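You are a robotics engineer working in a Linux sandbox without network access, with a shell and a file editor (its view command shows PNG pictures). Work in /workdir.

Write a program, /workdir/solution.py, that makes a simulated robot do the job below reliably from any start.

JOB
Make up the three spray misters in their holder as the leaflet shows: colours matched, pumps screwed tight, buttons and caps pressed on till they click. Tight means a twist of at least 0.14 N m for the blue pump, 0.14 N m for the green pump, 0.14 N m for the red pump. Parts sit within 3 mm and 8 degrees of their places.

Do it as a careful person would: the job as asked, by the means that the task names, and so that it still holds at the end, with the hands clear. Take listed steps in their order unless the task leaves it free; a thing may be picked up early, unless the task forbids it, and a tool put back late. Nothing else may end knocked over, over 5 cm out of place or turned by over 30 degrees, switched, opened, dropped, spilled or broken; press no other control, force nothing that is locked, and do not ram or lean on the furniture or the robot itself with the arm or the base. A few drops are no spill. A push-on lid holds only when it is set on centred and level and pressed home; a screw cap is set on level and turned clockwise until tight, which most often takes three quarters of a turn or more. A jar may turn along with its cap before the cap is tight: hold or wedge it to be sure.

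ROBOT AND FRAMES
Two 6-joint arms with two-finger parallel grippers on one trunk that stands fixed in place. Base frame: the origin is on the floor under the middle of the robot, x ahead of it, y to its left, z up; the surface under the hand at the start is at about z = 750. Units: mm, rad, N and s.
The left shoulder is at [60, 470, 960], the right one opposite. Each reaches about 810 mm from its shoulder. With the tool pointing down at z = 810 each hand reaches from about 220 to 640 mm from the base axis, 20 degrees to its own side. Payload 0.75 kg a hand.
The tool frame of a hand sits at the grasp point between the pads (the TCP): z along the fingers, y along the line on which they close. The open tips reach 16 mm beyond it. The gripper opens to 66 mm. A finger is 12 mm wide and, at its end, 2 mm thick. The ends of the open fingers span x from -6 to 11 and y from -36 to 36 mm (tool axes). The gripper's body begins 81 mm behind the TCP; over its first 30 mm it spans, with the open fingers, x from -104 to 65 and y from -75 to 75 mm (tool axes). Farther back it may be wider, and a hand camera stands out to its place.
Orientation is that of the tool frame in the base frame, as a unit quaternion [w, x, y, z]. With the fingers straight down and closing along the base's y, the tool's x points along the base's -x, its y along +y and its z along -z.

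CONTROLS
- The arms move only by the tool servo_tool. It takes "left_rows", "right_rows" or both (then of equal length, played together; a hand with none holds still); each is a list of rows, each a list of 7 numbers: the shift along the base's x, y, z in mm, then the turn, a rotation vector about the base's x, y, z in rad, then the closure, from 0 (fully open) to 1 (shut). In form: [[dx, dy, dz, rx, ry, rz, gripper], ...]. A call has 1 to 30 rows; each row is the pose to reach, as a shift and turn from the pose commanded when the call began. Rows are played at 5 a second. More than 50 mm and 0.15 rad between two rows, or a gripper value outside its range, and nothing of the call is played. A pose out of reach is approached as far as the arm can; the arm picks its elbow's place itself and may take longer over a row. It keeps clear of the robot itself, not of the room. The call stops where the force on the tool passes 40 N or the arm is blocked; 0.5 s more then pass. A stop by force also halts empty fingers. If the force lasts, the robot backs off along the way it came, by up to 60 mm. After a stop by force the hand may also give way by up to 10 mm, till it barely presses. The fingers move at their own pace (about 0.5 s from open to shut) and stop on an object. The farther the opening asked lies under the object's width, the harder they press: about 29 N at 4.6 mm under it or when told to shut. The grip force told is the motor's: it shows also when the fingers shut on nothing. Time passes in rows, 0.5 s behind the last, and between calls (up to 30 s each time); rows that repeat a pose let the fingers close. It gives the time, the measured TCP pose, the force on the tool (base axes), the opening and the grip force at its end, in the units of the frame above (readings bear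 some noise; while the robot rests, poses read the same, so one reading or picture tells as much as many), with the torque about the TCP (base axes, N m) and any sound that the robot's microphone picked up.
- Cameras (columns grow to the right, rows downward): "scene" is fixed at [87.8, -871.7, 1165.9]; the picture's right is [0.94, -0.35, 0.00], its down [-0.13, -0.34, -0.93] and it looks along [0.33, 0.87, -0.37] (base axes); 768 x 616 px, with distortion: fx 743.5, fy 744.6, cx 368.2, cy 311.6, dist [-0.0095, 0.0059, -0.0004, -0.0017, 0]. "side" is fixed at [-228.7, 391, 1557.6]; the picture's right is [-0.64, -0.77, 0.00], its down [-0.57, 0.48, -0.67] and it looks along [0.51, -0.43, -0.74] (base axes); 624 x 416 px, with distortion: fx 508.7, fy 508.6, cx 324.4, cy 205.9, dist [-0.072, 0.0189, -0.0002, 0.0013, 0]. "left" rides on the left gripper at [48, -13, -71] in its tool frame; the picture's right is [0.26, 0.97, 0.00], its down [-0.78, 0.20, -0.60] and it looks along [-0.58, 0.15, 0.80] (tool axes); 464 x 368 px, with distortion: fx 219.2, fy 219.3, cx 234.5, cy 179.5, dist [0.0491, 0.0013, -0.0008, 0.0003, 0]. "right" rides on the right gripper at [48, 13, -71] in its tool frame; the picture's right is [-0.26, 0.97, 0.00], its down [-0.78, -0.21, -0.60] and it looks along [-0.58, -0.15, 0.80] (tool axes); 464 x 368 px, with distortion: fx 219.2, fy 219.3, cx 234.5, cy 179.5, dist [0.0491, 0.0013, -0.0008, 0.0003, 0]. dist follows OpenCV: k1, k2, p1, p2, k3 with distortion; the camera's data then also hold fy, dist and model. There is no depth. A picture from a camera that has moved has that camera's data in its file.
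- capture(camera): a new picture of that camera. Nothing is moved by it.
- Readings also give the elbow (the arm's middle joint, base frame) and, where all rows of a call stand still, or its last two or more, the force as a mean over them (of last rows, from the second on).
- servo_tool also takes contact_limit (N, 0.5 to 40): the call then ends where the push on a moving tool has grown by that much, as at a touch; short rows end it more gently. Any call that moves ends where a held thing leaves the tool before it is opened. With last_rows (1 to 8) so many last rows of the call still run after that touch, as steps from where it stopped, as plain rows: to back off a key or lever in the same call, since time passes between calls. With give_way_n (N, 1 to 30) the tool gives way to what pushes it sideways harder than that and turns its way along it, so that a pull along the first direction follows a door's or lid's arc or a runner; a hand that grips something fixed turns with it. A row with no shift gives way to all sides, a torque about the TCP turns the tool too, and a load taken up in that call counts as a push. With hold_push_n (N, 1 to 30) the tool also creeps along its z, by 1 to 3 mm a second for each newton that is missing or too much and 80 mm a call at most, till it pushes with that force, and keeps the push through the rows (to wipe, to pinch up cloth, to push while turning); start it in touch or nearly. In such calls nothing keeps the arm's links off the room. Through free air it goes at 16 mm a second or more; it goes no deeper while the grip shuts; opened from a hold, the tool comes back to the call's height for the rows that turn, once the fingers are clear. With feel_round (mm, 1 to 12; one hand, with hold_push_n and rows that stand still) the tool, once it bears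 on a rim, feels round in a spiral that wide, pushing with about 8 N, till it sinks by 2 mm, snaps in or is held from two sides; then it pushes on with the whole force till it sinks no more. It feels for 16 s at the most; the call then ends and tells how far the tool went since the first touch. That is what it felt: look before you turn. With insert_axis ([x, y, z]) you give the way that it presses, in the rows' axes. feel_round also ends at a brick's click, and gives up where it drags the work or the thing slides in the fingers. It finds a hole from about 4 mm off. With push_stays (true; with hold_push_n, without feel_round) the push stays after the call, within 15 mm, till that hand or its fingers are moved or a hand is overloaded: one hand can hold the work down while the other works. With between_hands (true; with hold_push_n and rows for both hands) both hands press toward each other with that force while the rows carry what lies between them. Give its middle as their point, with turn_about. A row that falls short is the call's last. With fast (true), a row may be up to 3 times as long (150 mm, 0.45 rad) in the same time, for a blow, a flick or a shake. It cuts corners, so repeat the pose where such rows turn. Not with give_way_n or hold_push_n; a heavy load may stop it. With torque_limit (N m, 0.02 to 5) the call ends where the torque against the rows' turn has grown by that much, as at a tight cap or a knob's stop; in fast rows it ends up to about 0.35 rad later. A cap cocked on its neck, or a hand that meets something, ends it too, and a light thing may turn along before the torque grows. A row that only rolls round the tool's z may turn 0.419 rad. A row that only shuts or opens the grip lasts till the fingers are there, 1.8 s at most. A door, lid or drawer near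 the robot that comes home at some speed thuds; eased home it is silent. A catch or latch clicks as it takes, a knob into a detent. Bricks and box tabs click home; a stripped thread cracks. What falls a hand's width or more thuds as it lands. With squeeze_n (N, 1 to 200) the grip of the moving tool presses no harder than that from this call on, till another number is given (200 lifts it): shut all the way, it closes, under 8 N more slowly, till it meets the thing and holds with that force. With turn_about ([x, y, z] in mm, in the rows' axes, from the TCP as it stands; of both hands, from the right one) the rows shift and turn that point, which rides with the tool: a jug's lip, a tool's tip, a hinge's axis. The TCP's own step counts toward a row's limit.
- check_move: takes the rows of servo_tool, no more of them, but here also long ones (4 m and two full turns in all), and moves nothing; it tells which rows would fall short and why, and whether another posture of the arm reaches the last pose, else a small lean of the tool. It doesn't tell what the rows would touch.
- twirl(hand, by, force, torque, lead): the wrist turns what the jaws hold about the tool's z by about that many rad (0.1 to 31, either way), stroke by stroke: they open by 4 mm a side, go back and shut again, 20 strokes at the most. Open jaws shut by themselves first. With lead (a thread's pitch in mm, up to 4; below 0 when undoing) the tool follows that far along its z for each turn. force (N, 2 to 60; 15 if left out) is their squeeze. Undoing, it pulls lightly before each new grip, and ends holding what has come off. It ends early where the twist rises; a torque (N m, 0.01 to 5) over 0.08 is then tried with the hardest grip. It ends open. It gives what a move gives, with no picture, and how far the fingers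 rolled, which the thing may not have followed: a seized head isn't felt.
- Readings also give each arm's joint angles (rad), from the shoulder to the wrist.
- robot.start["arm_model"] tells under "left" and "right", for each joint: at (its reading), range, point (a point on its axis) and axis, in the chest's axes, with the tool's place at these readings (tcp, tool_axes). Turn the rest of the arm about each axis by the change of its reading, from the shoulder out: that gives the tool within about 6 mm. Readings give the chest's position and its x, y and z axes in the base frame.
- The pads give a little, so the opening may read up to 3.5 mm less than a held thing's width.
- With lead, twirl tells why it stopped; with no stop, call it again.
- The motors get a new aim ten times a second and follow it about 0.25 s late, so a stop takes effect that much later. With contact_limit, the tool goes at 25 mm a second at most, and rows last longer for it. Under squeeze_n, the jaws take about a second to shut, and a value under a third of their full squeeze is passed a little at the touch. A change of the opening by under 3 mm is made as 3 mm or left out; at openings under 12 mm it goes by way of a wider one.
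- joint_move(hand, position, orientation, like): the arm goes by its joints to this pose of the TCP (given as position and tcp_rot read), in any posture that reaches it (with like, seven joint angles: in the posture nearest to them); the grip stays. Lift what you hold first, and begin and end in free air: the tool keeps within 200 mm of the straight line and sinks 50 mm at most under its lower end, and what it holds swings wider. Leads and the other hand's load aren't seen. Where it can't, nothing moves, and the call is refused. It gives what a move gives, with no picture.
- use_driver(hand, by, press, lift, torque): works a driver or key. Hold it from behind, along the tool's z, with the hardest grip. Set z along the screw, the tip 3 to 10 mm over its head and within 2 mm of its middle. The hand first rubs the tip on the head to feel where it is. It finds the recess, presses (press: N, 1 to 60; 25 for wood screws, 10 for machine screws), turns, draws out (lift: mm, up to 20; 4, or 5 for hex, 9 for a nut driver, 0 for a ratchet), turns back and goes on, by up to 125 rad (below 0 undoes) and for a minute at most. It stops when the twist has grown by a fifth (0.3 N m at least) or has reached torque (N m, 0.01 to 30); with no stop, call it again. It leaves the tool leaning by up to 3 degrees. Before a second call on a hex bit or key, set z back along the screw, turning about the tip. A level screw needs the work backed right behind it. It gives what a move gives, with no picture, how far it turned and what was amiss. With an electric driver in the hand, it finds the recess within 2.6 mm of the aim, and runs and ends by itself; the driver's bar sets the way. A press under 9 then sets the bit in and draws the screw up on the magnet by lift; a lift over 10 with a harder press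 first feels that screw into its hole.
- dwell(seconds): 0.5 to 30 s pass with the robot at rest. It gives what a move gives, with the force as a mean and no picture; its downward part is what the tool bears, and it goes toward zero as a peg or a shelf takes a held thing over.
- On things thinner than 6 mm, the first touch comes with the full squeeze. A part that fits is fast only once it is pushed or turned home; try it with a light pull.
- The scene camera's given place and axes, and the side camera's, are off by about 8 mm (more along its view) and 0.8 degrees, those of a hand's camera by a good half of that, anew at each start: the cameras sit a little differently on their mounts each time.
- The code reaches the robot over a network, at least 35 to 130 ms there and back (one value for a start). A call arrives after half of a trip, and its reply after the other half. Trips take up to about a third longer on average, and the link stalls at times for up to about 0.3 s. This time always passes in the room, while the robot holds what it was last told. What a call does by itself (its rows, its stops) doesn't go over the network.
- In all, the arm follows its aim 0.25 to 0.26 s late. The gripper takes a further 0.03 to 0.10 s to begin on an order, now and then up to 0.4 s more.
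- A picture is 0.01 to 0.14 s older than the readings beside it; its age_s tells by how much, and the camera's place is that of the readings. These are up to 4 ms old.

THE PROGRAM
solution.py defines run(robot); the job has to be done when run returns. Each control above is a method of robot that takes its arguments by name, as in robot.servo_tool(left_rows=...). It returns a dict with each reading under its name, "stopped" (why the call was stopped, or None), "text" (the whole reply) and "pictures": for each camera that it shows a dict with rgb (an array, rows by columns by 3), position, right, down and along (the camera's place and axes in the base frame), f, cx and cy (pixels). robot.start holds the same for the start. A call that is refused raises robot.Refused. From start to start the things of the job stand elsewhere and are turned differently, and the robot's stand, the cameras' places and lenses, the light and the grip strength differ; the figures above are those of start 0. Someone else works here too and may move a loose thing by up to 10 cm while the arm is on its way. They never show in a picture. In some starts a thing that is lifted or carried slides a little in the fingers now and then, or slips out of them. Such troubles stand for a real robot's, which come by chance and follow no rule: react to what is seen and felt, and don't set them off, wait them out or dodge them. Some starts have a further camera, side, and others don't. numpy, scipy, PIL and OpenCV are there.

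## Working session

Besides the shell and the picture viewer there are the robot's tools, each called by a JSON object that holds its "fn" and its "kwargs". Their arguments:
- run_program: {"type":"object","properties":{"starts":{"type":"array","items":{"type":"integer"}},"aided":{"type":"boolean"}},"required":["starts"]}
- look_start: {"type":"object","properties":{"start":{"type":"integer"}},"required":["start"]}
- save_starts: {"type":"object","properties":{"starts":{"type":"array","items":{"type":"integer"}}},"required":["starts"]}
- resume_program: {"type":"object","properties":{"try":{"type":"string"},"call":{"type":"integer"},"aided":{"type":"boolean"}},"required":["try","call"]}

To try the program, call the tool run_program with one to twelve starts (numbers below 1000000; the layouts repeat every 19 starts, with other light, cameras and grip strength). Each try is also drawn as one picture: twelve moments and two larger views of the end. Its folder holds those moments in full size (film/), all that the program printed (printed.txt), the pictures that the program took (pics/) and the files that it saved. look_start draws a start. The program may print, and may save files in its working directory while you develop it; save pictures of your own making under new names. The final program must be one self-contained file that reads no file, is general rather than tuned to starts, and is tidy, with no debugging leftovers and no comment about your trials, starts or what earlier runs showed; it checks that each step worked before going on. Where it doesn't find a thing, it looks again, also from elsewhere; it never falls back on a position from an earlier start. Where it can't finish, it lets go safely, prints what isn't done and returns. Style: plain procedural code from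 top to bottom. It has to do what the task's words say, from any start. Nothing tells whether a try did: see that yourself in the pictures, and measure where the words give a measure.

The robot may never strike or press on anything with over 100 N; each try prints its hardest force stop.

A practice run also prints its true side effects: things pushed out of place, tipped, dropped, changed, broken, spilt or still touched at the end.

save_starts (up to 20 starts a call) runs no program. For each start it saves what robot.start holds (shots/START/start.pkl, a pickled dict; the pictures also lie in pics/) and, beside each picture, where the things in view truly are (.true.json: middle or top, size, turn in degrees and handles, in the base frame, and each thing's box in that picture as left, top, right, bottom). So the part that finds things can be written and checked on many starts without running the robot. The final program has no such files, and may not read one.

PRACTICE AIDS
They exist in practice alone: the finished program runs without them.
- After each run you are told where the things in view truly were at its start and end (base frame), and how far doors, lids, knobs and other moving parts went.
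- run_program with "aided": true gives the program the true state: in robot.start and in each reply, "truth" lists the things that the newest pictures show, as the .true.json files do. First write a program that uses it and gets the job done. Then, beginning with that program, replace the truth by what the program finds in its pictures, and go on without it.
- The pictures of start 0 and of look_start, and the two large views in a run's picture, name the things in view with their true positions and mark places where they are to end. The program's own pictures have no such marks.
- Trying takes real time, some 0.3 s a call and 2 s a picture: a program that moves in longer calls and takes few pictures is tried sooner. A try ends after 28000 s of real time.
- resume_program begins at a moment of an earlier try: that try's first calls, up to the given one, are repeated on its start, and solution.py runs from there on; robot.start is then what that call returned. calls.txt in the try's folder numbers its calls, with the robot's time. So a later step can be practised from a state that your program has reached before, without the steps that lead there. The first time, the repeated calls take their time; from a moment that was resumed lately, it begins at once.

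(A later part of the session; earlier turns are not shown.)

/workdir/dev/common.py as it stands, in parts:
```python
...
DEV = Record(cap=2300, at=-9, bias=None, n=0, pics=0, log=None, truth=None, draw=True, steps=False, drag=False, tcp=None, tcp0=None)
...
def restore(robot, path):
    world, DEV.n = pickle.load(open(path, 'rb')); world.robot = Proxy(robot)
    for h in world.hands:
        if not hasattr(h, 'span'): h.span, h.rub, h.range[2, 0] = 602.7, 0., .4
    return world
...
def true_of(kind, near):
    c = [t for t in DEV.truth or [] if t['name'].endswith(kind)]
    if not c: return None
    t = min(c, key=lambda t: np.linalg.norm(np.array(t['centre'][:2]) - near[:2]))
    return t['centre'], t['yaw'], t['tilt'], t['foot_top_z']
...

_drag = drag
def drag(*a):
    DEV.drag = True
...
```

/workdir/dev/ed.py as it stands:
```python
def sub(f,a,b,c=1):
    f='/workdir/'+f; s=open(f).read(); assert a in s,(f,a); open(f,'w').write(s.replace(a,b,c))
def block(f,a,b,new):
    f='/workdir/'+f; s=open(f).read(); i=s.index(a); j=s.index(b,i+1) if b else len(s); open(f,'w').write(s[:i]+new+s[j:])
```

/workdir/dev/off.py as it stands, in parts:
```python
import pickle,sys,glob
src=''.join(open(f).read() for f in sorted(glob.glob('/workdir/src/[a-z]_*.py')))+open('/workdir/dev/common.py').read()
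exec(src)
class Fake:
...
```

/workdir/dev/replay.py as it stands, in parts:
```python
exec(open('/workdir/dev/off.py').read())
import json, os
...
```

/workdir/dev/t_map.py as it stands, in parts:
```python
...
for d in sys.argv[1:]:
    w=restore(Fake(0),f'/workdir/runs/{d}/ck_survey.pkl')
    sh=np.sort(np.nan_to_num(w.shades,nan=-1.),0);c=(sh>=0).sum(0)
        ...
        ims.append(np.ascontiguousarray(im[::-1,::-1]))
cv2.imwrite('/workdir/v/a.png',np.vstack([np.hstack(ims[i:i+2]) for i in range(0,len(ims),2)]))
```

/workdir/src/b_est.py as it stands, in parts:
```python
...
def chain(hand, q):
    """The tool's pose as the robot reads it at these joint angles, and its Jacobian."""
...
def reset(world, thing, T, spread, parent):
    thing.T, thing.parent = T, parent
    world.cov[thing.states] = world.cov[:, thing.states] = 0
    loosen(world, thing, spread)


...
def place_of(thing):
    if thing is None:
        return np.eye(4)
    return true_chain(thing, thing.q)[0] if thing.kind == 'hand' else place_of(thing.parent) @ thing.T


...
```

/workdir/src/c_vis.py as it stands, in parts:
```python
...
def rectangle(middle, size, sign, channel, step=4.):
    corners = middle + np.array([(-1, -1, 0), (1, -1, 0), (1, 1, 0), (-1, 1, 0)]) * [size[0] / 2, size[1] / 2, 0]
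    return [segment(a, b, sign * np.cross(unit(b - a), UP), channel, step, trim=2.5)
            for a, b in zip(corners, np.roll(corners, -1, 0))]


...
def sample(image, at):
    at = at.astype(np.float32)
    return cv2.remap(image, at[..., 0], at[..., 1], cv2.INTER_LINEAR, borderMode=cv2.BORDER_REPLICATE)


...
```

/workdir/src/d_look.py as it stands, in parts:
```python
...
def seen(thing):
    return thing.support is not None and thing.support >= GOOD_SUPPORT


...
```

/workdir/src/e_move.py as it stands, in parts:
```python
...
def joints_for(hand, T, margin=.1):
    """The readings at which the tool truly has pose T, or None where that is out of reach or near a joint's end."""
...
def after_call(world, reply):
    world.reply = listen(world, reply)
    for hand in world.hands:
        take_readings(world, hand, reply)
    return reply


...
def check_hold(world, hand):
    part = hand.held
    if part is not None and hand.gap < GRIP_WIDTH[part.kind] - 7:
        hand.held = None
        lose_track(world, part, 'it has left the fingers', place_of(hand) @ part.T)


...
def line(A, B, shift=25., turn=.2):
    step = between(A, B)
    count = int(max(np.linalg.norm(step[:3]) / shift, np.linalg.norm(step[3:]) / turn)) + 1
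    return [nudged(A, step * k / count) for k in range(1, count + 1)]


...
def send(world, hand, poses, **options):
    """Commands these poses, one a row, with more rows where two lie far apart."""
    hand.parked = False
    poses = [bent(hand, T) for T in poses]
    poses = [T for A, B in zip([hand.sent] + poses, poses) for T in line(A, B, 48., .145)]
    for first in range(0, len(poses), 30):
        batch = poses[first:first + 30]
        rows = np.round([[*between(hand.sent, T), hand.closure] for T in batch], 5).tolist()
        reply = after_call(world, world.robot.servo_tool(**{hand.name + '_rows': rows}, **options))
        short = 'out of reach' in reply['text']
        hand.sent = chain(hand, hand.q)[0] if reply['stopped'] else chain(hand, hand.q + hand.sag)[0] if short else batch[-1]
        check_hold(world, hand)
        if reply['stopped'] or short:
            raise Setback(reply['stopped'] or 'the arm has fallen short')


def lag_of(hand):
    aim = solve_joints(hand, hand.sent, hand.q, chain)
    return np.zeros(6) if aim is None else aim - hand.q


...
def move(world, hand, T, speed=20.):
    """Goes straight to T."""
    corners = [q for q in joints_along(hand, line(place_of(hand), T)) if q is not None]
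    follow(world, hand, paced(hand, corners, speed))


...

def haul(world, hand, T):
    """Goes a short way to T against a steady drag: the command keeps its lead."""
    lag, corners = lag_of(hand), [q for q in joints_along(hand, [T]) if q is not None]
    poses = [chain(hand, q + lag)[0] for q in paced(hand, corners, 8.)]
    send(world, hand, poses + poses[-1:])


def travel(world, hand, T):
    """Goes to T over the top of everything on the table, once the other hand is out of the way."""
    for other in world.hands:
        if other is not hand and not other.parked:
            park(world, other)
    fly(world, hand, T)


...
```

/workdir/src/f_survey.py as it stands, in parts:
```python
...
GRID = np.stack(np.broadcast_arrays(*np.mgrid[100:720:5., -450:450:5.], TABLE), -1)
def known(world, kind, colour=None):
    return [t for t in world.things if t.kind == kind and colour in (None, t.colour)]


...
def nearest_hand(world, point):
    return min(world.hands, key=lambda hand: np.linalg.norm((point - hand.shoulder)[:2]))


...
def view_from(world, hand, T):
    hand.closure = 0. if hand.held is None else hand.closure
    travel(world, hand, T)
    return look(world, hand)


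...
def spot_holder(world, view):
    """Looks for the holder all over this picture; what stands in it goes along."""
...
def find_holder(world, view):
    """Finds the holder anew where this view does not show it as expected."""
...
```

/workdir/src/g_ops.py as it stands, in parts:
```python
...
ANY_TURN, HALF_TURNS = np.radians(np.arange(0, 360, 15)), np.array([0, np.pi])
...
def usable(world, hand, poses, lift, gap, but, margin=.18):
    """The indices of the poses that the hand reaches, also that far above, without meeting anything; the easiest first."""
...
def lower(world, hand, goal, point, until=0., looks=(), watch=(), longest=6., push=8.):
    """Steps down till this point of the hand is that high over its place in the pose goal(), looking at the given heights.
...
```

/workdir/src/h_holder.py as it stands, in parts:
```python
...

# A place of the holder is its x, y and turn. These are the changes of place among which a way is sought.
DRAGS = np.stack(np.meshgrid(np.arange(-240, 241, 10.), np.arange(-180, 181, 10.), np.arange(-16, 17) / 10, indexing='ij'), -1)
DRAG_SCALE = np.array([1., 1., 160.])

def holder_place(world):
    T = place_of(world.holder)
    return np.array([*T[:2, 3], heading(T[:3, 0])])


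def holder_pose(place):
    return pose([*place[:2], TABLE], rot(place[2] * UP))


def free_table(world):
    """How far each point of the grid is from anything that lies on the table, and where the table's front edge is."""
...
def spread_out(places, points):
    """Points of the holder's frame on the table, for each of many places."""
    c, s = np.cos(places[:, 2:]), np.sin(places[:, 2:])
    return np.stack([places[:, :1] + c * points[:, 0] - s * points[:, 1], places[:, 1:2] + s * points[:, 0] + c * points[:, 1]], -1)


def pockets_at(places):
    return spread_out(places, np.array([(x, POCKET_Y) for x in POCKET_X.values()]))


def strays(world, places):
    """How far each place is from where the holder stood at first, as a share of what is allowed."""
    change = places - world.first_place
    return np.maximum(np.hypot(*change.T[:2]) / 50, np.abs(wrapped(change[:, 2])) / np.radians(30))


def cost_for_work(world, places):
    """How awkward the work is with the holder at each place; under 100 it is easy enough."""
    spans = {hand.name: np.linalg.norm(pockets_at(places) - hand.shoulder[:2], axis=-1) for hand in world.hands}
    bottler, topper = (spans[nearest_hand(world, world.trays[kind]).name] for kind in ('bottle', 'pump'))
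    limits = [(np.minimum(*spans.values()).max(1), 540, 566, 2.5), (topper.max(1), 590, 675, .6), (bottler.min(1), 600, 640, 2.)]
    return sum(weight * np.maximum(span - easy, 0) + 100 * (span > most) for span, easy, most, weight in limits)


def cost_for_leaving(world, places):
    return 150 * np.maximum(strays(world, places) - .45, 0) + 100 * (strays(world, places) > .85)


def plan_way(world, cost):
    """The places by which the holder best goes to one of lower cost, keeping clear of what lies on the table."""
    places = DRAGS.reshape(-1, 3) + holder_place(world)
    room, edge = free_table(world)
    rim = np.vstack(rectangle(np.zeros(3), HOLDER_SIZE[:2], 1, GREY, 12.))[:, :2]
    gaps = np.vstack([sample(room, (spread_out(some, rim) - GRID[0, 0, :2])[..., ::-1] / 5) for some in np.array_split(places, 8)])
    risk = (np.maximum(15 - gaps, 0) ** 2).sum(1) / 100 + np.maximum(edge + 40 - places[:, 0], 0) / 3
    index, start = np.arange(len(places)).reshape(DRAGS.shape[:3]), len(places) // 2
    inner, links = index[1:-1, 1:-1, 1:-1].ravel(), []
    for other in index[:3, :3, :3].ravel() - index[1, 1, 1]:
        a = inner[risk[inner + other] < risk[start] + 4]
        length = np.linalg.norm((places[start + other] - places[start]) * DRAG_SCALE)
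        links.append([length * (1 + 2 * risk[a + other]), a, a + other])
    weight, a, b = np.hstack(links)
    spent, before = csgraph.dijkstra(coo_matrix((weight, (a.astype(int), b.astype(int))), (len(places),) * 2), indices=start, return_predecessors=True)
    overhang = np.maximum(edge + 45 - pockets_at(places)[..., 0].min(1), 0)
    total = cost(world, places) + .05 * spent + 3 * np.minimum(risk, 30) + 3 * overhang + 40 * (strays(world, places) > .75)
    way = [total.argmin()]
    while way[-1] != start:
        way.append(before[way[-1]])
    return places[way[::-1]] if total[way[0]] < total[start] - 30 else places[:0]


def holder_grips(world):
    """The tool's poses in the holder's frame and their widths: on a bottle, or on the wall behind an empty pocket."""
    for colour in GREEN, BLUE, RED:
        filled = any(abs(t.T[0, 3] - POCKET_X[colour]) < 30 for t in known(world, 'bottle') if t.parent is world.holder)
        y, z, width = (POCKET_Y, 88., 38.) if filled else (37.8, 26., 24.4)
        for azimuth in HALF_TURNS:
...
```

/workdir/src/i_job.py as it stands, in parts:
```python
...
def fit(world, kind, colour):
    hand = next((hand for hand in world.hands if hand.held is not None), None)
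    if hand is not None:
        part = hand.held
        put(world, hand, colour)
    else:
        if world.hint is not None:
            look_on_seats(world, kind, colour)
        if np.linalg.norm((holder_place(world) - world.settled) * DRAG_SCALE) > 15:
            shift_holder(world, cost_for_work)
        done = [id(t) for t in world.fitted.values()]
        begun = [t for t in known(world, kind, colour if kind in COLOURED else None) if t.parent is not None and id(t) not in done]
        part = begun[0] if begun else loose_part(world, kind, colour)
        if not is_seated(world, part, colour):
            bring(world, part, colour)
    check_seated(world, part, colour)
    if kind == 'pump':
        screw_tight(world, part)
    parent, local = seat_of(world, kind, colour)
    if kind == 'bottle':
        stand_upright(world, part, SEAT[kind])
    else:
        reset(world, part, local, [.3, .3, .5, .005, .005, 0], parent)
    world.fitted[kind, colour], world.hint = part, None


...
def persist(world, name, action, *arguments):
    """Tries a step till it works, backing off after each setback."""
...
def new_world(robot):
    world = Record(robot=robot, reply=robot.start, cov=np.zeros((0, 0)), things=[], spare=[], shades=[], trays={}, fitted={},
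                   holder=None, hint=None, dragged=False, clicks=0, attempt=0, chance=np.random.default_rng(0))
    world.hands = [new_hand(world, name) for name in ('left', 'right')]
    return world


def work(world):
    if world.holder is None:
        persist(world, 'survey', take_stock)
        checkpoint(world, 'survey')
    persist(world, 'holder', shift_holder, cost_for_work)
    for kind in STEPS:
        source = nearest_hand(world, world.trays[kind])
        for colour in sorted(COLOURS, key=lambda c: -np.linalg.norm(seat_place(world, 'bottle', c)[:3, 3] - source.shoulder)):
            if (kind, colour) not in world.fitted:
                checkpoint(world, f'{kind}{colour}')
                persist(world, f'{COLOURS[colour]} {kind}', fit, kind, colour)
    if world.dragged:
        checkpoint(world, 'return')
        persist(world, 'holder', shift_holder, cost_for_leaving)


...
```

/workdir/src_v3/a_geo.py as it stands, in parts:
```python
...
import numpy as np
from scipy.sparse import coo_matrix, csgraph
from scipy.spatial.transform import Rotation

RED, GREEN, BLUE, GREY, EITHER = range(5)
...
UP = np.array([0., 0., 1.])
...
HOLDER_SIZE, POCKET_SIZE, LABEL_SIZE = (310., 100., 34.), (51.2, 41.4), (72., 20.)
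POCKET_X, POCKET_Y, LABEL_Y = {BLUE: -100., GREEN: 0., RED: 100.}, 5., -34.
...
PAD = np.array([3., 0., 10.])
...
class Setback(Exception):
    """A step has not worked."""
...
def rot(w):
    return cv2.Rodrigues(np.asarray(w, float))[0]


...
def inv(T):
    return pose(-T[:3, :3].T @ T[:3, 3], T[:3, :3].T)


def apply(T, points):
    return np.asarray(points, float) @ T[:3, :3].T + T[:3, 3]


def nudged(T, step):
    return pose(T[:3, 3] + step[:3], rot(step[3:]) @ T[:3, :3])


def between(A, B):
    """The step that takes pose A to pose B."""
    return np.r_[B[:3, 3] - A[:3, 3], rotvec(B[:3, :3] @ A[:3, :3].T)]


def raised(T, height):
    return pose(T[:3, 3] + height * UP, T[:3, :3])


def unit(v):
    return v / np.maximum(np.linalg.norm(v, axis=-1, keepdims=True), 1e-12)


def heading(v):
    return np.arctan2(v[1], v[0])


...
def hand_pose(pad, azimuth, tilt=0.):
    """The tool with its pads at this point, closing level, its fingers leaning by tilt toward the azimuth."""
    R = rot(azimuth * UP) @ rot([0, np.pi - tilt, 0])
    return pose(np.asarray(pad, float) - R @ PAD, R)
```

```bash
cd /workdir; ls runs/019_start51 | grep -v -e '^o' -e '^ck' ; ls runs/019_start51/film; grep -v -e CHECKP runs/019_start20/log.txt | awk -F'[][]' '$2>=672 && $2<=790' | cut -c1-170
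```

```text
calls.txt
film
film.png
log.txt
pics
printed.txt
solution.py
survey_left.pkl
survey_right.pkl
00_0s.png
01_53s.png
02_100s.png
03_165s.png
04_255s.png
05_397s.png
06_637s.png
07_789s.png
08_974s.png
09_1203s.png
10_1481s.png
11_1793s.png
[672] look r [373.8 118.4 911.1] pumR:0.71 botR:0.92 rinR:0.93 gap 28.1 held p=[-0.2  0.1  9. ] ax=[-24.6   0.9]
[673] look r [373.8 118.4 910.9] pumR:0.63 botR:0.91 rinR:0.93 gap 28.1 held p=[-0.2  0.1  9.1] ax=[-24.4   0.9]
[674]    step [ -1.    1.1 -24.7] drop 2.0 went 2.5 behind 0.0 F [2.6 4.  1.3]
[675]    step [ -1.8   0.8 -22.2] drop 1.8 went 6.0 behind 0.0 F [4.9 9.2 4.6]
[676] PIVOT pumR 0.5555555555555556 0.6827597526797717 [-0.7  0.  -0.2  0.3 -7.8 -1. ]
[676] look r [373.9 118.8 902.8] pumR:0.70 botR:0.89 rinR:0.90 gap 28.1 held p=[0.5 0.2 8.4] ax=[-17.3   1.6]
[676] GATE pumR 16.9 miss [ -2.    0.9 -17. ]
[677] look r [373.9 118.7 903. ] pumR:0.70 botR:0.89 rinR:0.90 gap 28.1 held p=[0.5 0.2 8.4] ax=[-17.3   1.6]
[678]    step [ -1.9   1.2 -17.1] drop 3.0 went 0.2 behind 2.3 F [ 6.  11.   4.4]
[679]    step [ -1.9   1.3 -16.9] drop 3.0 went -4.8 behind 4.9 F [-3.9 -7.1  1.1]
[680]    step [  6.5  -1.1 -21.7] drop 3.0 went 1.3 behind 6.1 F [-2.9 -5.1  1.6]
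[681]    step [  5.2   0.5 -20.4] drop 3.0 went 1.6 behind 7.1 F [-1.8 -3.8  4.3]
[682]    step [ 14.4   0.2 -18.8] drop 3.0 went 0.9 behind 8.8 F [4.  6.3 8.7]
[683]    step [ 13.2   0.4 -18. ] drop 3.0 went -0.6 behind 11.4 F [0.4 0.3 9.9]
[683] LOWERED pumR 18.5 [0.4 0.3 9.9] [0. 0.] 4.9
[690] look r [363.1 100.2 926.9] pumR:0.79 botR:0.93 rinR:0.94 hol:1.00 gap 27.9 held p=[-0.3  0.2  7.9] ax=[-16.2   1.6]
[691]    step [ 20.9  -0.8 -41.4] drop 6.0 went 6.5 behind 0.0 F [-4.5 -8.6 -1.9]
[692]    step [ 19.4   0.1 -34.9] drop 5.1 went 8.0 behind 0.0 F [2.3 3.7 0.5]
[693] look r [363.4  98.3 911.5] pumR:0.79 botR:0.88 hol:0.96 gap 27.9 held p=[-0.3  0.2  8. ] ax=[-15.8   1.6]
[694]    step [ 22.7   0.3 -25.8] drop 2.4 went 1.8 behind 0.2 F [-3.1 -5.5  0.3]
[695]    step [ 22.7   0.3 -24.1] drop 1.8 went 5.5 behind 0.0 F [ 3.2  6.2 -0.6]
[696] look r [363.3  98.3 904.6] pumR:0.73 botR:0.93 hol:0.99 gap 27.8 held p=[-0.3  0.2  8. ] ax=[-15.6   1.6]
[697]    step [ 21.8   0.4 -18.9] drop 0.9 went -3.7 behind 0.8 F [-5.4 -8.3 -1.1]
[698]    step [ 20.9   0.3 -22.6] drop 1.8 went 0.0 behind 2.3 F [-0.3 -0.1  1.4]
[699]    step [ 20.6   0.4 -22.6] drop 1.8 went 0.8 behind 3.1 F [0.4 4.  1.8]
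[700]    step [ 19.7   0.5 -21.8] drop 1.8 went 2.0 behind 2.6 F [-4.6 -7.8 -0.3]
[701]    step [ 19.7  -0.8 -19.8] drop 1.8 went 2.9 behind 1.2 F [2.8 5.6 5. ]
[701] GATE pumR 16.9 miss [ 18.3   1.3 -16.9]
[702] look r [364.2 101.2 902.8] pumR:0.71 botR:0.88 hol:1.00 gap 27.8 held p=[-0.3  0.2  8. ] ax=[-15.5   1.6]
[703]    step [ 18.8  -0.3 -17.2] drop 3.0 went -0.8 behind 2.5 F [-4.  -9.5  1.2]
[704]    step [ 17.9  -0.4 -17.9] drop 3.0 went 1.6 behind 3.5 F [-0.1  0.4  5.8]
[705]    step [ 19.2  -0.4 -16.4] drop 3.0 went 0.5 behind 5.6 F [4.2 6.6 8.1]
[705] LOWERED pumR 15.9 [4.2 6.6 8.1] [0. 0.] 2.4
[709] look r [361.7  98.4 924.2] pumR:0.75 botR:0.93 rinR:0.97 hol:1.00 gap 27.8 held p=[-0.4  0.2  8. ] ax=[-15.2   1.6]
[710]    step [ 23.   -1.  -38.7] drop 6.0 went 5.8 behind 0.0 F [-4.3 -8.6  0.1]
[711]    step [ 22.1  -1.  -33. ] drop 4.5 went 6.8 behind 0.0 F [2.2 4.3 2.2]
[712] look r [361.1  96.9 911.7] pumR:0.83 botR:0.90 hol:1.00 gap 27.8 held p=[-0.4  0.2  8. ] ax=[-15.1   1.6]
[713]    step [ 24.9  -0.8 -26.1] drop 2.4 went 3.8 behind 0.0 F [-0.2 -3.  -0.4]
[714]    step [ 25.5  -0.7 -22.3] drop 1.8 went -2.6 behind 1.5 F [-5.1 -9.6 -1.7]
[715]    step [ 24.3  -0.8 -24.9] drop 2.1 went 1.1 behind 2.2 F [0.3 0.7 1.3]
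[716]    step [ 23.6  -0.7 -23.8] drop 1.8 went 2.0 behind 1.7 F [-3.8 -7.5 -0.9]
[717] look r [361.7  98.2 907.5] pumR:0.76 botR:0.90 hol:1.00 gap 27.8 held p=[-0.4  0.3  8. ] ax=[-15.    1.6]
[718]    step [ 23.5  -0.8 -21.8] drop 1.8 went 0.1 behind 3.1 F [ 0.1 -0.9  1.1]
[719]    step [ 22.6   1.1 -21.7] drop 1.8 went 1.2 behind 3.4 F [ 0.4 -2.1  1.6]
[720]    step [ 22.3   0.9 -20.5] drop 1.8 went 2.6 behind 2.4 F [ 0.1 -0.8  3.3]
[720] GATE pumR 18.0 miss [ 21.8   2.6 -18. ]
[721] look r [363.8  98.9 903.7] pumR:0.83 botR:0.88 hol:1.00 gap 27.8 held p=[-0.4  0.3  8.1] ax=[-14.9   1.6]
[722]    step [ 21.8   0.7 -18.1] drop 3.0 went -0.0 behind 2.5 F [-2.7 -5.1  1. ]
[723]    step [ 21.    0.4 -18.1] drop 3.0 went 0.6 behind 4.5 F [-4.2 -7.7  2.5]
[724]    step [ 22.3   0.3 -17.5] drop 3.0 went 2.0 behind 5.1 F [3.3 4.5 9.3]
[725]    step [ 21.    0.6 -15.5] drop 3.0 went 0.1 behind 7.5 F [ 0.9 -0.1 10.4]
[725] LOWERED pumR 15.4 [ 0.9 -0.1 10.4] [0.9 0. ] 1.6
[733] look r [360.5  93.4 926.6] pumR:0.82 botR:0.88 rinR:0.96 hol:1.00 tub:0.96 gap 27.7 held p=[-0.7  0.3  7.9] ax=[-14.6   1.6]
[734]    step [ 26.1   0.5 -41.2] drop 6.0 went 6.2 behind 0.0 F [-4.9 -7.8 -1. ]
[735]    step [ 25.3   0.5 -35. ] drop 5.1 went 5.2 behind 0.0 F [-5.5 -9.5 -1.1]
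[736] look r [361.2  93.3 915.3] pumR:0.89 botR:0.88 hol:1.00 gap 27.7 held p=[-0.7  0.3  7.9] ax=[-14.4   1.6]
[737]    step [ 26.2   1.3 -29.8] drop 3.6 went 3.8 behind 0.0 F [ 0.8 -0.8  0.1]
[738]    step [ 25.3   0.1 -26. ] drop 2.4 went 0.7 behind 1.3 F [-2.2 -5.9 -0.3]
[739]    step [ 25.    0.  -25.3] drop 2.2 went 1.6 behind 1.6 F [1.3 1.2 2.1]
[740]    step [ 23.7  -0.1 -23.7] drop 1.8 went 1.7 behind 1.5 F [-4.6 -8.9 -1.7]
[741]    step [ 23.8  -0.1 -22. ] drop 1.8 went 1.4 behind 1.6 F [-1.3 -3.9  1.1]
[742] look r [361.3  96.2 906.1] pumR:0.85 botR:0.90 hol:1.00 gap 27.7 held p=[-0.7  0.3  7.9] ax=[-14.3   1.6]
[743]    step [ 23.6  -0.1 -20.6] drop 1.8 went 2.5 behind 0.6 F [-4.3 -8.7  0.8]
[743] GATE pumR 18.1 miss [ 23.    1.6 -18.1]
[744] look r [361.3  96.7 903.6] pumR:0.82 botR:0.85 hol:1.00 gap 27.7 held p=[-0.7  0.3  8. ] ax=[-14.2   1.6]
[745]    step [ 23.   -0.3 -18.1] drop 3.0 went -0.3 behind 2.5 F [-3.6 -8.9  1.9]
[746]    step [ 21.7  -0.2 -18.4] drop 3.0 went 1.5 behind 3.6 F [-4.2 -7.5  2.3]
[747]    step [ 23.   -0.1 -16.9] drop 3.0 went 0.6 behind 5.5 F [-0.4 -2.3  4.8]
[748]    step [ 22.    0.2 -16.3] drop 3.0 went 1.5 behind 6.6 F [ 2.1  3.5 10.4]
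[749]    step [ 21.    0.1 -14.8] drop 3.0 went -0.5 behind 9.1 F [ 0.  -2.5  9.1]
[749] LOWERED pumR 15.2 [ 0.  -2.5  9.1] [-0.9  0. ] 0.6
[753] look r [360.6  97.  925.8] pumR:0.81 botR:0.85 rinR:0.91 hol:1.00 gap 27.7 held p=[-1.   0.3  7.7] ax=[-14.    1.6]
[754]    step [ 23.5  -0.5 -40.7] drop 6.0 went 4.8 behind 0.3 F [1.1 2.  1.7]
[755]    step [ 21.7  -0.5 -35.9] drop 5.4 went 6.7 behind 0.0 F [ -4.4 -10.2  -2.1]
[756] look r [357.4  90.5 914.3] pumR:0.85 botR:0.90 tub:0.95 hol:1.00 gap 27.7 held p=[-1.   0.3  7.7] ax=[-13.8   1.6]
[757]    step [ 31.6  -0.4 -29. ] drop 3.3 went 0.1 behind 2.7 F [0.  0.4 1.5]
[758]    step [ 30.3  -0.6 -28.8] drop 3.3 went 4.9 behind 0.5 F [1.9 0.7 1.8]
[759]    step [ 29.6  -0.3 -24. ] drop 1.8 went 2.9 behind 0.0 F [-4.1 -8.1 -1.2]
[760] look r [358.5  92.6 906.4] pumR:0.94 botR:0.85 hol:1.00 gap 27.7 held p=[-1.   0.3  7.8] ax=[-13.6   1.5]
[761]    step [ 29.2  -0.3 -21.1] drop 1.8 went -0.0 behind 1.5 F [-0.5  0.6  2.1]
[762]    step [ 28.3  -0.2 -21.2] drop 1.8 went 3.7 behind 0.0 F [-3.4 -7.1 -1.1]
[762] GATE pumR 17.5 miss [ 28.2   2.4 -17.5]
[763] look r [358.9  93.5 902.8] pumR:0.91 botR:0.85 rinG:0.86 gap 27.7 held p=[-1.   0.3  7.8] ax=[-13.5   1.5]
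[764]    step [ 28.3  -0.4 -17.5] drop 3.0 went 3.1 behind 0.0 F [1.6 2.9 2.7]
[765]    step [ 27.6  -0.1 -14.5] drop 3.0 went 3.8 behind 0.0 F [-4.8 -8.4 -0.8]
[766]    step [ 27.6  -0.2 -10.6] drop 2.0 went 1.5 behind 0.2 F [-4.7 -8.4 -0.9]
[767]    step [26.6  0.1 -9.1] drop 1.8 went 1.4 behind 0.4 F [-5.  -8.3  0.1]
[768]    step [26.4 -0.2 -7.8] drop 1.8 went 0.0 behind 1.9 F [ 0.3 -0.3  2.1]
[769]    step [25.5 -0.1 -7.7] drop 1.8 went 1.0 behind 2.4 F [-0.5 -2.   1.8]
[770]    step [25.2 -0.2 -6.7] drop 1.8 went 5.6 behind 0.0 F [1.9 3.8 1. ]
[770] LOWERED pumR 1.2 [1.9 3.8 1. ] [0.  0.8] 0.4
[773] look r [354.   84.2 915. ] pumR:0.07 botR:0.85 rinR:0.95 tub:0.99 botG:0.65 hol:1.00 
[776] look l [348.7 147.7 963.2] pumR:0.14 hol:0.80 botR:0.85 rinR:0.95 tub:0.99 
[778] look l [335.3 117.3 962.4] pumR:0.09 hol:0.92 botR:0.97 rinR:1.00 
[780] look l [381.8 157.1 968.9] hol:0.91 pumR:0.16 botR:0.82 rinR:1.00 tub:1.00 
[780] SETBACK red pump it is not to be seen on its seat
[784] look l [351.2 146.4 962.6] tub:0.96 hol:0.81 botR:0.88 rinR:0.91 tub:0.99 botG:0.66 
[786] look l [350.6 149.1 962.7] tub:0.97 hol:0.83 botR:0.88 rinR:0.91 tub:0.99 botG:0.64 
[788] look l [337.3 118.4 962.4] tub:0.86 hol:0.92 botR:0.94 rinR:1.00 
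[790] look l [384.  157.2 961.1] tub:0.97 hol:0.90 botR:0.78 rinR:0.95 tub:0.99 botG:0.54 
```

```bash
cd /workdir; grep -v -e CHECKP runs/019_start20/log.txt | awk -F'[][]' '$2>=648 && $2<=672' | cut -c1-170; grep -h -e "plan " runs/019_start*/log.txt | awk '{print $3, $NF}' | sed 's/[RGB] / /' | tr -d ']' | sort | uniq -c
```

```text
[648]    step [-0.9  0.8 -8.3] drop 0.8 went 1.4 behind 5.0 F [2.7 2.8 2.9]
[648] LOWERED tub 6.9 [2.7 2.8 2.9] [0. 0.] 1.8
[651] TRUTH dip tube [419. -71. 930.] 3 -> [420. -72. 827.] 0
[651] look r [422.7 -74.1 927.7] tub:0.94 botB:0.84 rinB:0.89 hol:0.88 
[651] SEATED tub 0.0 1.4 ([420.0, -72.0, 827.0], -56.0, 0, [770.0, 885.0])
[651] plan pumR 0 right [366.1  28. ]
[653] look r [ 427.2 -319.8  825.7] pumR:0.96 pumB:0.85 
[654]    step [  4.   -6.1 -52.6] drop 8.0 went 10.2 behind 0.0 F [-0.9 -0.1  2.4]
[655]    step [  3.4   0.3 -42.4] drop 8.0 went 8.6 behind 0.0 F [-2.7 -2.2  1.8]
[656]    step [  2.6   1.4 -33.8] drop 8.0 went 9.1 behind 0.0 F [-3.1 -0.8  2.5]
[657] look r [ 431.7 -323.1  797.6] pumR:0.96 pumB:0.88 pumG:0.76 
[658]    step [  1.1  -1.  -24.4] drop 7.3 went 6.6 behind 0.0 F [-1.6 -0.8  1.8]
[659]    step [ -0.2  -1.1 -17.8] drop 5.3 went 5.9 behind 0.0 F [-2.7 -1.1  2.6]
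[660]    step [ -1.   -0.  -11.9] drop 3.6 went 2.0 behind 1.0 F [-1.5  0.1  1.5]
[661]    step [-1.7 -0.  -9.8] drop 3.0 went 2.3 behind 1.2 F [-0.3  0.5  1.5]
[662]    step [-2.7  0.5 -7.5] drop 2.2 went 2.2 behind 0.9 F [ 0.2 -0.1  1.2]
[663] look r [ 433.9 -323.3  778.1] pumR:0.84 pumG:0.72 
[664]    step [-1.  -0.2 -4.9] drop 1.8 went 1.8 behind 0.6 F [ 0.2 -0.2  1. ]
[665]    step [-0.2  0.  -3.1] drop 1.8 went 2.0 behind 0.2 F [-0.2 -0.8  1.2]
[666]    step [ 0.1 -0.2 -1.1] drop 1.1 went 0.9 behind 0.2 F [0.1 0.3 0.8]
[667] gap 28.2
[668] look r [ 432.2 -324.   772.2] pumR:0.82 but:0.75 pumG:0.76 gap 28.2 held p=[-0.2  0.   9.1] ax=[-25.2   0.8]
[670] look r [ 433.8 -318.4  803.2] pumR:0.75 pumB:0.85 pumG:0.81 gap 28.1 held p=[-0.1  0.1  9. ] ax=[-24.9   0.9]
[672] look r [373.8 118.4 911.1] pumR:0.71 botR:0.92 rinR:0.93 gap 28.1 held p=[-0.2  0.1  9. ] ax=[-24.6   0.9]
     39 bot 
      4 bot 0.
      1 bot 16.
      1 bot 22.
      2 bot 8.
     22 but 
      1 but 16.
      1 but 8.
     21 cap 
     23 pum 
      4 pum 0.
      1 pum 8.
     42 rin 
      3 rin 0.
      1 rin 16.
      1 rin 8.
     28 tub 
      2 tub 0.
      1 tub 22.
```

View /workdir/runs/019_start51/film.png

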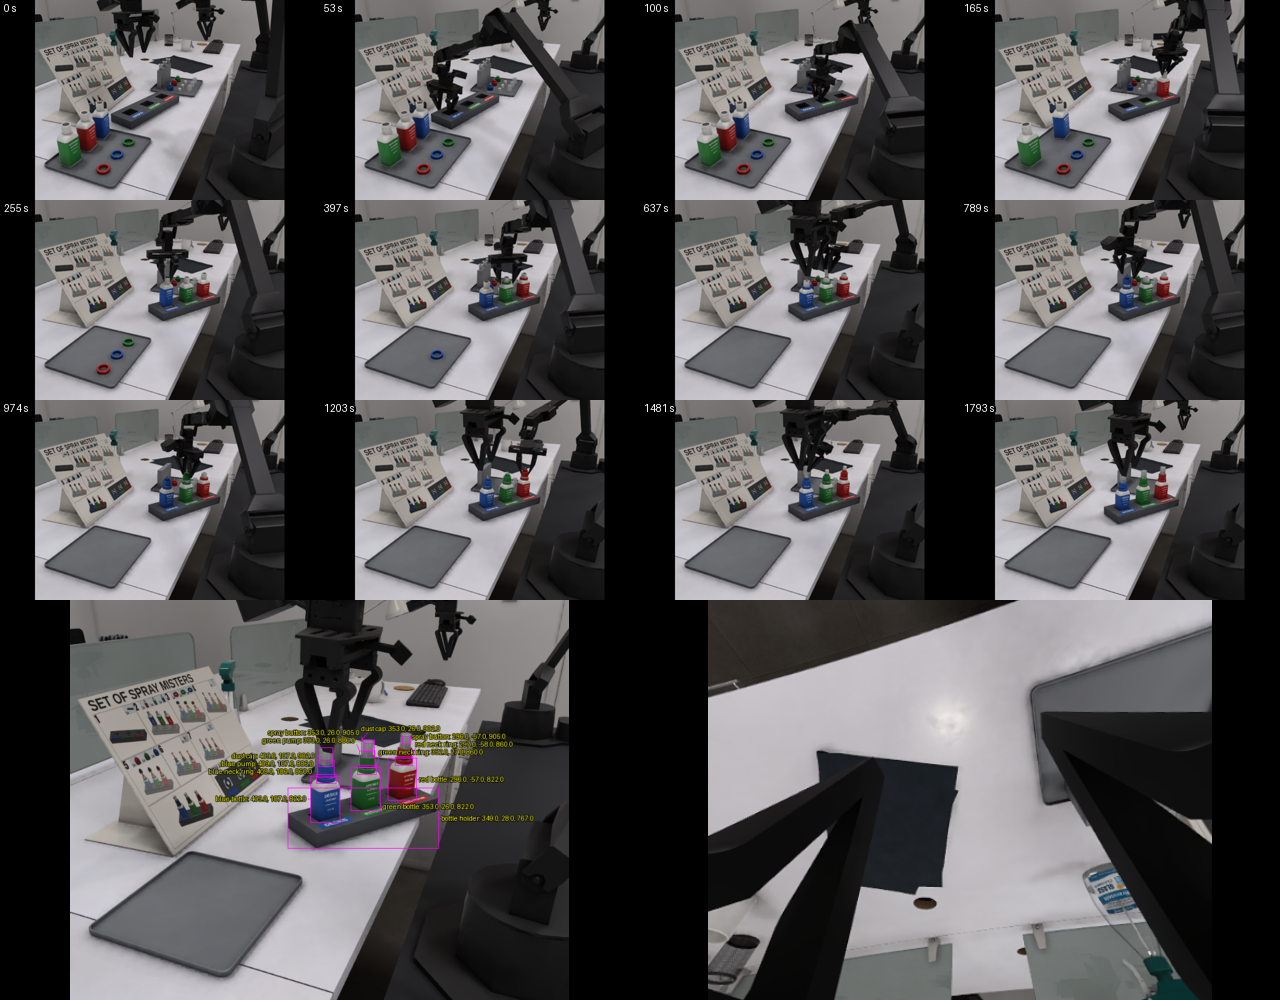

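```bash
cd /workdir; cp -r src src_v4; cat > /tmp/e1.py <<'EOF'
exec(open('/workdir/dev/ed.py').read())
block('src/h_holder.py', "# A place of the holder", "def holder_place", '''# A place of the holder is its x, y and turn. A way is sought among places that lie on a grid round the present one.
PLACE_STEP, PLACE_SPAN = np.array([10., 10., .1]), np.array([24, 18, 16])
# How far from its middle the table's friction acts on the holder, and how thick the shut fingers are.
FRICTION_ARM, FINGERS = 110., 8.


''')
block('src/h_holder.py', "def strays", None, '''def cost_for_work(world, places):
    """How awkward the work is with the holder at each place; over 100 it may fail."""
    spans = {hand.name: np.linalg.norm(pockets_at(places) - hand.shoulder[:2], axis=-1) for hand in world.hands}
    bottler, topper = (spans[nearest_hand(world, world.trays[kind]).name] for kind in ('bottle', 'pump'))
    limits = [(np.minimum(*spans.values()).max(1), 535, 560, 2.5), (topper.max(1), 570, 650, 1.), (bottler.min(1), 590, 640, 1.5)]
    return sum(weight * np.maximum(span - easy, 0) + 100 * (span > most) for span, easy, most, weight in limits)


def pulls(world):
    """The ways to pull the holder by an empty pocket, in its frame: the fingers' start and end, and its places halfway and after."""
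    filled = [t.T[0, 3] for t in known(world, 'bottle') if t.parent is world.holder]
    for x in POCKET_X.values():
        for angle in ANY_TURN if all(abs(x - other) > 30 for other in filled) else []:
            way, start, places = rot(angle * UP)[:, 0], np.array([x, POCKET_Y, 0]), [np.zeros(3)]
            touch = start + way * ((np.divide(POCKET_SIZE, 2) - FINGERS) / np.maximum(np.abs(way[:2]), 1e-6)).min()
            for _ in range(10):
                lever = rot(places[-1][2] * UP) @ touch
                turn = np.cross(lever, way) / (FRICTION_ARM ** 2 + lever @ lever)
                places.append(places[-1] + 5 * (way - np.cross(turn, lever) + turn))
            for count in 4, 10:
                yield np.array([start, touch + 5 * count * way]), np.array([places[count // 2], places[count]])


def plan_pulls(world):
    """The first pulls of the ways to a better place that keep clear of what lies on the table, the best first, with their gains."""
    cells = np.indices(2 * PLACE_SPAN + 1).reshape(3, -1).T
    places, here = holder_place(world) + (cells - PLACE_SPAN) * PLACE_STEP, len(cells) // 2
    room, edge = free_table(world)
    rim = np.vstack(rectangle(np.zeros(3), HOLDER_SIZE[:2], 1, GREY, 12.))[:, :2]
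    gaps = np.vstack([sample(room, (spread_out(some, rim) - GRID[0, 0, :2])[..., ::-1] / 5) for some in np.array_split(places, 8)])
    risk = (np.maximum(15 - gaps, 0) ** 2).sum(1) / 100 + np.maximum(edge + 40 - places[:, 0], 0) / 3
    overhang = np.maximum(edge + 45 - pockets_at(places)[..., 0].min(1), 0)
    staying = cost_for_work(world, places) + 3 * np.minimum(risk, 30) + 3 * overhang
    options = []
    for ends, passes in pulls(world):
        reached = np.dstack([spread_out(places, passes), places[:, 2:] + passes[:, 2]])
        halfway, after = np.ravel_multi_index((np.round((reached - places[0]) / PLACE_STEP).astype(int)).T, 2 * PLACE_SPAN + 1, mode='clip')
        span = np.min([np.linalg.norm(spread_out(places, ends) - hand.shoulder[:2], axis=-1).max(1) for hand in world.hands], 0)
        blocked = (np.maximum(risk[halfway], risk[after]) > risk + 4) | (span > 700)
        effort = 4 + .05 * np.linalg.norm(ends[1] - ends[0]) + 2 * (risk[halfway] + risk[after]) + .1 * np.maximum(span - 590, 0)
        options.append(Record(ends=ends, place=reached[here, 1], after=after, effort=np.where(blocked, np.inf, effort)))
    best = staying.copy()
    for _ in range(8):
        for option in options:
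            best = np.minimum(best, option.effort + best[option.after])
    for option in options:
        option.gain = staying[here] - option.effort[here] - best[option.after[here]]
    return sorted(options, key=lambda option: -option.gain)


def plan_hook(world, ends):
    """A hand that reaches from one of these points of the holder to the other, and its two poses in the holder's frame; or None."""
    holder = place_of(world.holder)
    points = apply(holder, ends + (HOLDER_SIZE[2] - 9) * UP)
    hand = nearest_hand(world, points.mean(0))
    for tilt in np.radians([0, 10, 20, 30]):
        for swivel in 0., .5, -.5, 1., -1.:
            poses = [hand_pose(point, heading(points[0] - hand.shoulder) + swivel, tilt) for point in points]
            if len(list(usable(world, hand, poses, 50., 0., [world.holder], .3))) == 2:
                return hand, inv(holder) @ poses
    return None


def pull(world, hand, poses, place):
    """Sets the shut fingers into a pocket, draws them along and looks where the holder has got to."""
    holder = world.holder

    def goal():
        return place_of(holder) @ poses[0]

    view = view_from(world, hand, raised(goal(), 70))
    if not seen(holder):
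        return find_holder(world, view)
    hand.closure = 1.
    if lower(world, hand, goal, PAD, looks=[35], watch=[holder], longest=12.) > 5:
        raise Setback('something is in the way of the hand')
    D('HOOKED', holder_place(world) * [1, 1, 57.3], 'to', place * [1, 1, 57.3], true_of('holder', np.zeros(3)))
    try:
        haul(world, hand, *(place_of(holder) @ poses))
    finally:
        reset(world, holder, holder_pose(place), [8., 8., 0, 0, 0, .08], None)
    move(world, hand, raised(nudged(place_of(hand), -unit(between(*(place_of(holder) @ poses))) * 6), 4), 6.)
    view = view_from(world, hand, raised(place_of(hand), 150))
    spot_holder(world, view)
    find_holder(world, view)
    D('HOLDER', holder_place(world) * [1, 1, 57.3], holder.support, true_of('holder', np.zeros(3)))


def shift_holder(world):
    """Drags the holder, where it stands awkwardly, till no better place is worth the while."""
    for count in range(16):
        options = [option for option in plan_pulls(world) if option.gain > (8 if count else 45)]
        for option in options[:12]:
            hook = plan_hook(world, option.ends)
            if hook is not None:
                D('DRAG', hook[0].name, option.ends[:, :2].ravel(), round(option.gain), cost_for_work(world, holder_place(world)[None]))
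                pull(world, *hook, option.place)
                break
        else:
            break
    world.settled = holder_place(world)
''')
block('src/e_move.py', "def haul", "def travel", '''def haul(world, hand, A, B):
    """Goes from A to B against a steady drag: the command keeps its lead and adds to it. At the end the lead is let off."""
    way = between(A, B)
    length = np.linalg.norm(way[:3])
    for _ in range(16):
        done = between(A, place_of(hand))[:3] @ way[:3] / length
        aim = joints_for(hand, nudged(A, way * min(1, (done + 10) / length)), 0.)
        D('   haul', round(done, 1), between(A, place_of(hand)) * [1, 1, 1, 57, 57, 57], hand.force, between(chain(hand, hand.q)[0], hand.sent)[:3])
        if done > length - 4 or aim is None or np.hypot(*hand.force[:2]) > 28:
            break
        send(world, hand, [chain(hand, aim + lag_of(hand))[0]] * 2)
    send(world, hand, line(hand.sent, chain(hand, hand.q + hand.sag)[0], 12.))


''')
sub('src/e_move.py', '''        short = 'out of reach' in reply['text']
        hand.sent = chain(hand, hand.q)[0] if reply['stopped'] else chain(hand, hand.q + hand.sag)[0] if short else batch[-1]
        check_hold(world, hand)
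''', '''        short = 'out of reach' in reply['text']
        hand.sent = chain(hand, hand.q)[0] if reply['stopped'] or short else batch[-1]
        if short and not reply['stopped']:
            position, orientation, like = (reply[f'{hand.name}_{key}'] for key in ('position', 'tcp_rot', 'joint angles'))
            after_call(world, world.robot.joint_move(hand=hand.name, position=position, orientation=orientation, like=like))
        check_hold(world, hand)
''')
sub('src/a_geo.py', "from scipy.sparse import coo_matrix, csgraph\n", "")
sub('src/i_job.py', '''        if np.linalg.norm((holder_place(world) - world.settled) * DRAG_SCALE) > 15:
            shift_holder(world, cost_for_work)''', '''        if np.linalg.norm((holder_place(world) - world.settled) / PLACE_STEP) > 1.5:
            shift_holder(world)''')
sub('src/i_job.py', "persist(world, 'holder', shift_holder, cost_for_work)", "persist(world, 'holder', shift_holder)")
block('src/i_job.py', "    if world.dragged:", "\n\ndef run", "")
sub('src/i_job.py', "dragged=False, ", "")
sub('dev/common.py', '''_drag = drag
def drag(*a):''', '''_drag = pull
def pull(*a):''')
EOF
python /tmp/e1.py; cat > dev/t_drag.py <<'EOF'
exec(open('/workdir/dev/off.py').read())
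DEV.log=sys.stdout
ims=[]
rng=np.random.default_rng(1)
for d in sys.argv[1:]:
    w=restore(Fake(0),f'/workdir/runs/{d}/ck_survey.pkl'); t=time.time()
    if not hasattr(w,'trays'): w.trays={k:np.mean(v,0) for k,v in w.homes.items() if v}; w.first_place=holder_place(w)
    room,edge=free_table(w)
    im=cv2.merge([np.clip(128+room*4,0,255).astype('uint8')]*3); im[...,2][room<0]=160
    im=cv2.resize(im,None,fx=3,fy=3,interpolation=cv2.INTER_NEAREST)
    def draw(col):
        P=apply(holder_pose(holder_place(w)),[[-155,-50,0],[155,-50,0],[155,50,0],[-155,50,0]])
        cv2.polylines(im,[(((P[:,:2]-GRID[0,0,:2])/5+.5)*3)[:,::-1].round().astype('int32')],True,col,1)
    def say(): print(d,holder_place(w)*[1,1,57.3],round(cost_for_work(w,holder_place(w)[None])[0]),round(time.time()-t,1),[np.linalg.norm(pockets_at(holder_place(w)[None])[0]-h.shoulder[:2],axis=1).round().astype(int).tolist() for h in w.hands],' '.join(seq))
    seq=[]; draw((0,0,255)); say()
    def pull(w,hand,poses,place):
        seq.append(f'{hand.name[0]}{np.degrees(np.arccos(-poses[0][2,2])):.0f}')
        w.holder.T=holder_pose(place+rng.normal(size=3)*[3,3,.025]); draw((0,160,0))
    D=lambda *a:0
    shift_holder(w); draw((255,0,0)); say()
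    ims.append(np.ascontiguousarray(im[::-1,::-1])); cv2.putText(ims[-1],d,(5,15),0,.5,(0,255,255))
while len(ims)%3: ims.append(ims[0]*0)
cv2.imwrite('/workdir/v/a.png',np.vstack([np.hstack(ims[i:i+3]) for i in range(0,len(ims),3)]))
EOF
OMP_NUM_THREADS=1 python dev/t_drag.py 019_start{20,21,22,24,25,26,31,33,34,38,46,51}
```

```text
019_start20 [440.4  23.4 102.1] 442 0.0 [[674, 584, 498], [559, 619, 688]] 
019_start20 [345.5 -23.4 129.7] 0 12.0 [[670, 571, 473], [504, 525, 564]] l10 l0 l0
019_start21 [423.1 -34.2 123.7] 198 0.0 [[721, 621, 521], [543, 563, 599]] 
019_start21 [382.4 -61.9 124.5] 0 6.2 [[722, 622, 523], [495, 516, 554]] r0
019_start22 [ 490.7 -109.5   34.4] 899 0.0 [[720, 717, 728], [463, 562, 662]] 
019_start22 [ 369.5 -130.1   85.1] 12 23.1 [[759, 673, 590], [381, 457, 540]] r0 r0 r10 r10 r10 r0 r0
019_start24 [ 336.6  -60.8 -127.3] 207 0.0 [[568, 603, 652], [593, 494, 394]] 
019_start24 [ 287.6  -69.1 -115.8] 0 8.9 [[529, 589, 659], [561, 461, 362]] l0 r0
019_start25 [ 399.8  -68.8 -101.4] 242 0.0 [[573, 641, 716], [617, 528, 444]] 
019_start25 [346.3 -75.1 -76.9] 0 8.8 [[521, 617, 714], [561, 491, 433]] l0 l0
019_start26 [ 459.2 -112.2  -84.8] 360 0.0 [[624, 709, 797], [605, 540, 488]] 
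019_start26 [ 385.3 -125.   -72.3] 0 8.7 [[582, 679, 778], [534, 479, 439]] r0 r0
019_start31 [457.8  -8.5  71.8] 512 0.0 [[677, 618, 571], [516, 607, 701]] 
019_start31 [314.  -60.8  84.8] 1 14.1 [[674, 586, 502], [392, 479, 571]] l0 r10 r0 r0
019_start33 [ 413.2  -99.7 -100.8] 316 0.0 [[604, 674, 750], [600, 514, 434]] 
019_start33 [ 342.8 -115.4  -91.8] 11 8.2 [[566, 652, 742], [540, 457, 382]] r0 r0
019_start34 [413.5  96.5 130.5] 527 0.0 [[614, 514, 414], [640, 663, 700]] 
019_start34 [326.1  44.7 128.2] 68 17.8 [[601, 502, 403], [541, 575, 624]] l0 l0 l0 l0 r0
019_start38 [340.4 -29.9 -71.3] 23 0.0 [[476, 574, 672], [593, 526, 470]] 
019_start38 [340.4 -29.9 -71.3] 23 3.0 [[476, 574, 672], [593, 526, 470]] 
019_start46 [497.9  47.5  -7.9] 756 0.0 [[528, 606, 689], [635, 682, 740]] 
019_start46 [350.1 -77.  -91.3] 11 35.5 [[537, 622, 710], [576, 491, 414]] l0 l0 l0 l10 l10 l10 r0 r0 l0 l0 l0
019_start51 [ 477.6   98.6 -106. ] 627 0.0 [[528, 563, 613], [802, 707, 615]] 
019_start51 [ 301.9  -44.8 -102.8] 17 33.0 [[497, 572, 653], [587, 491, 396]] l0 l0 l0 l0 l0 l0 r0 l0 l0 r0
```

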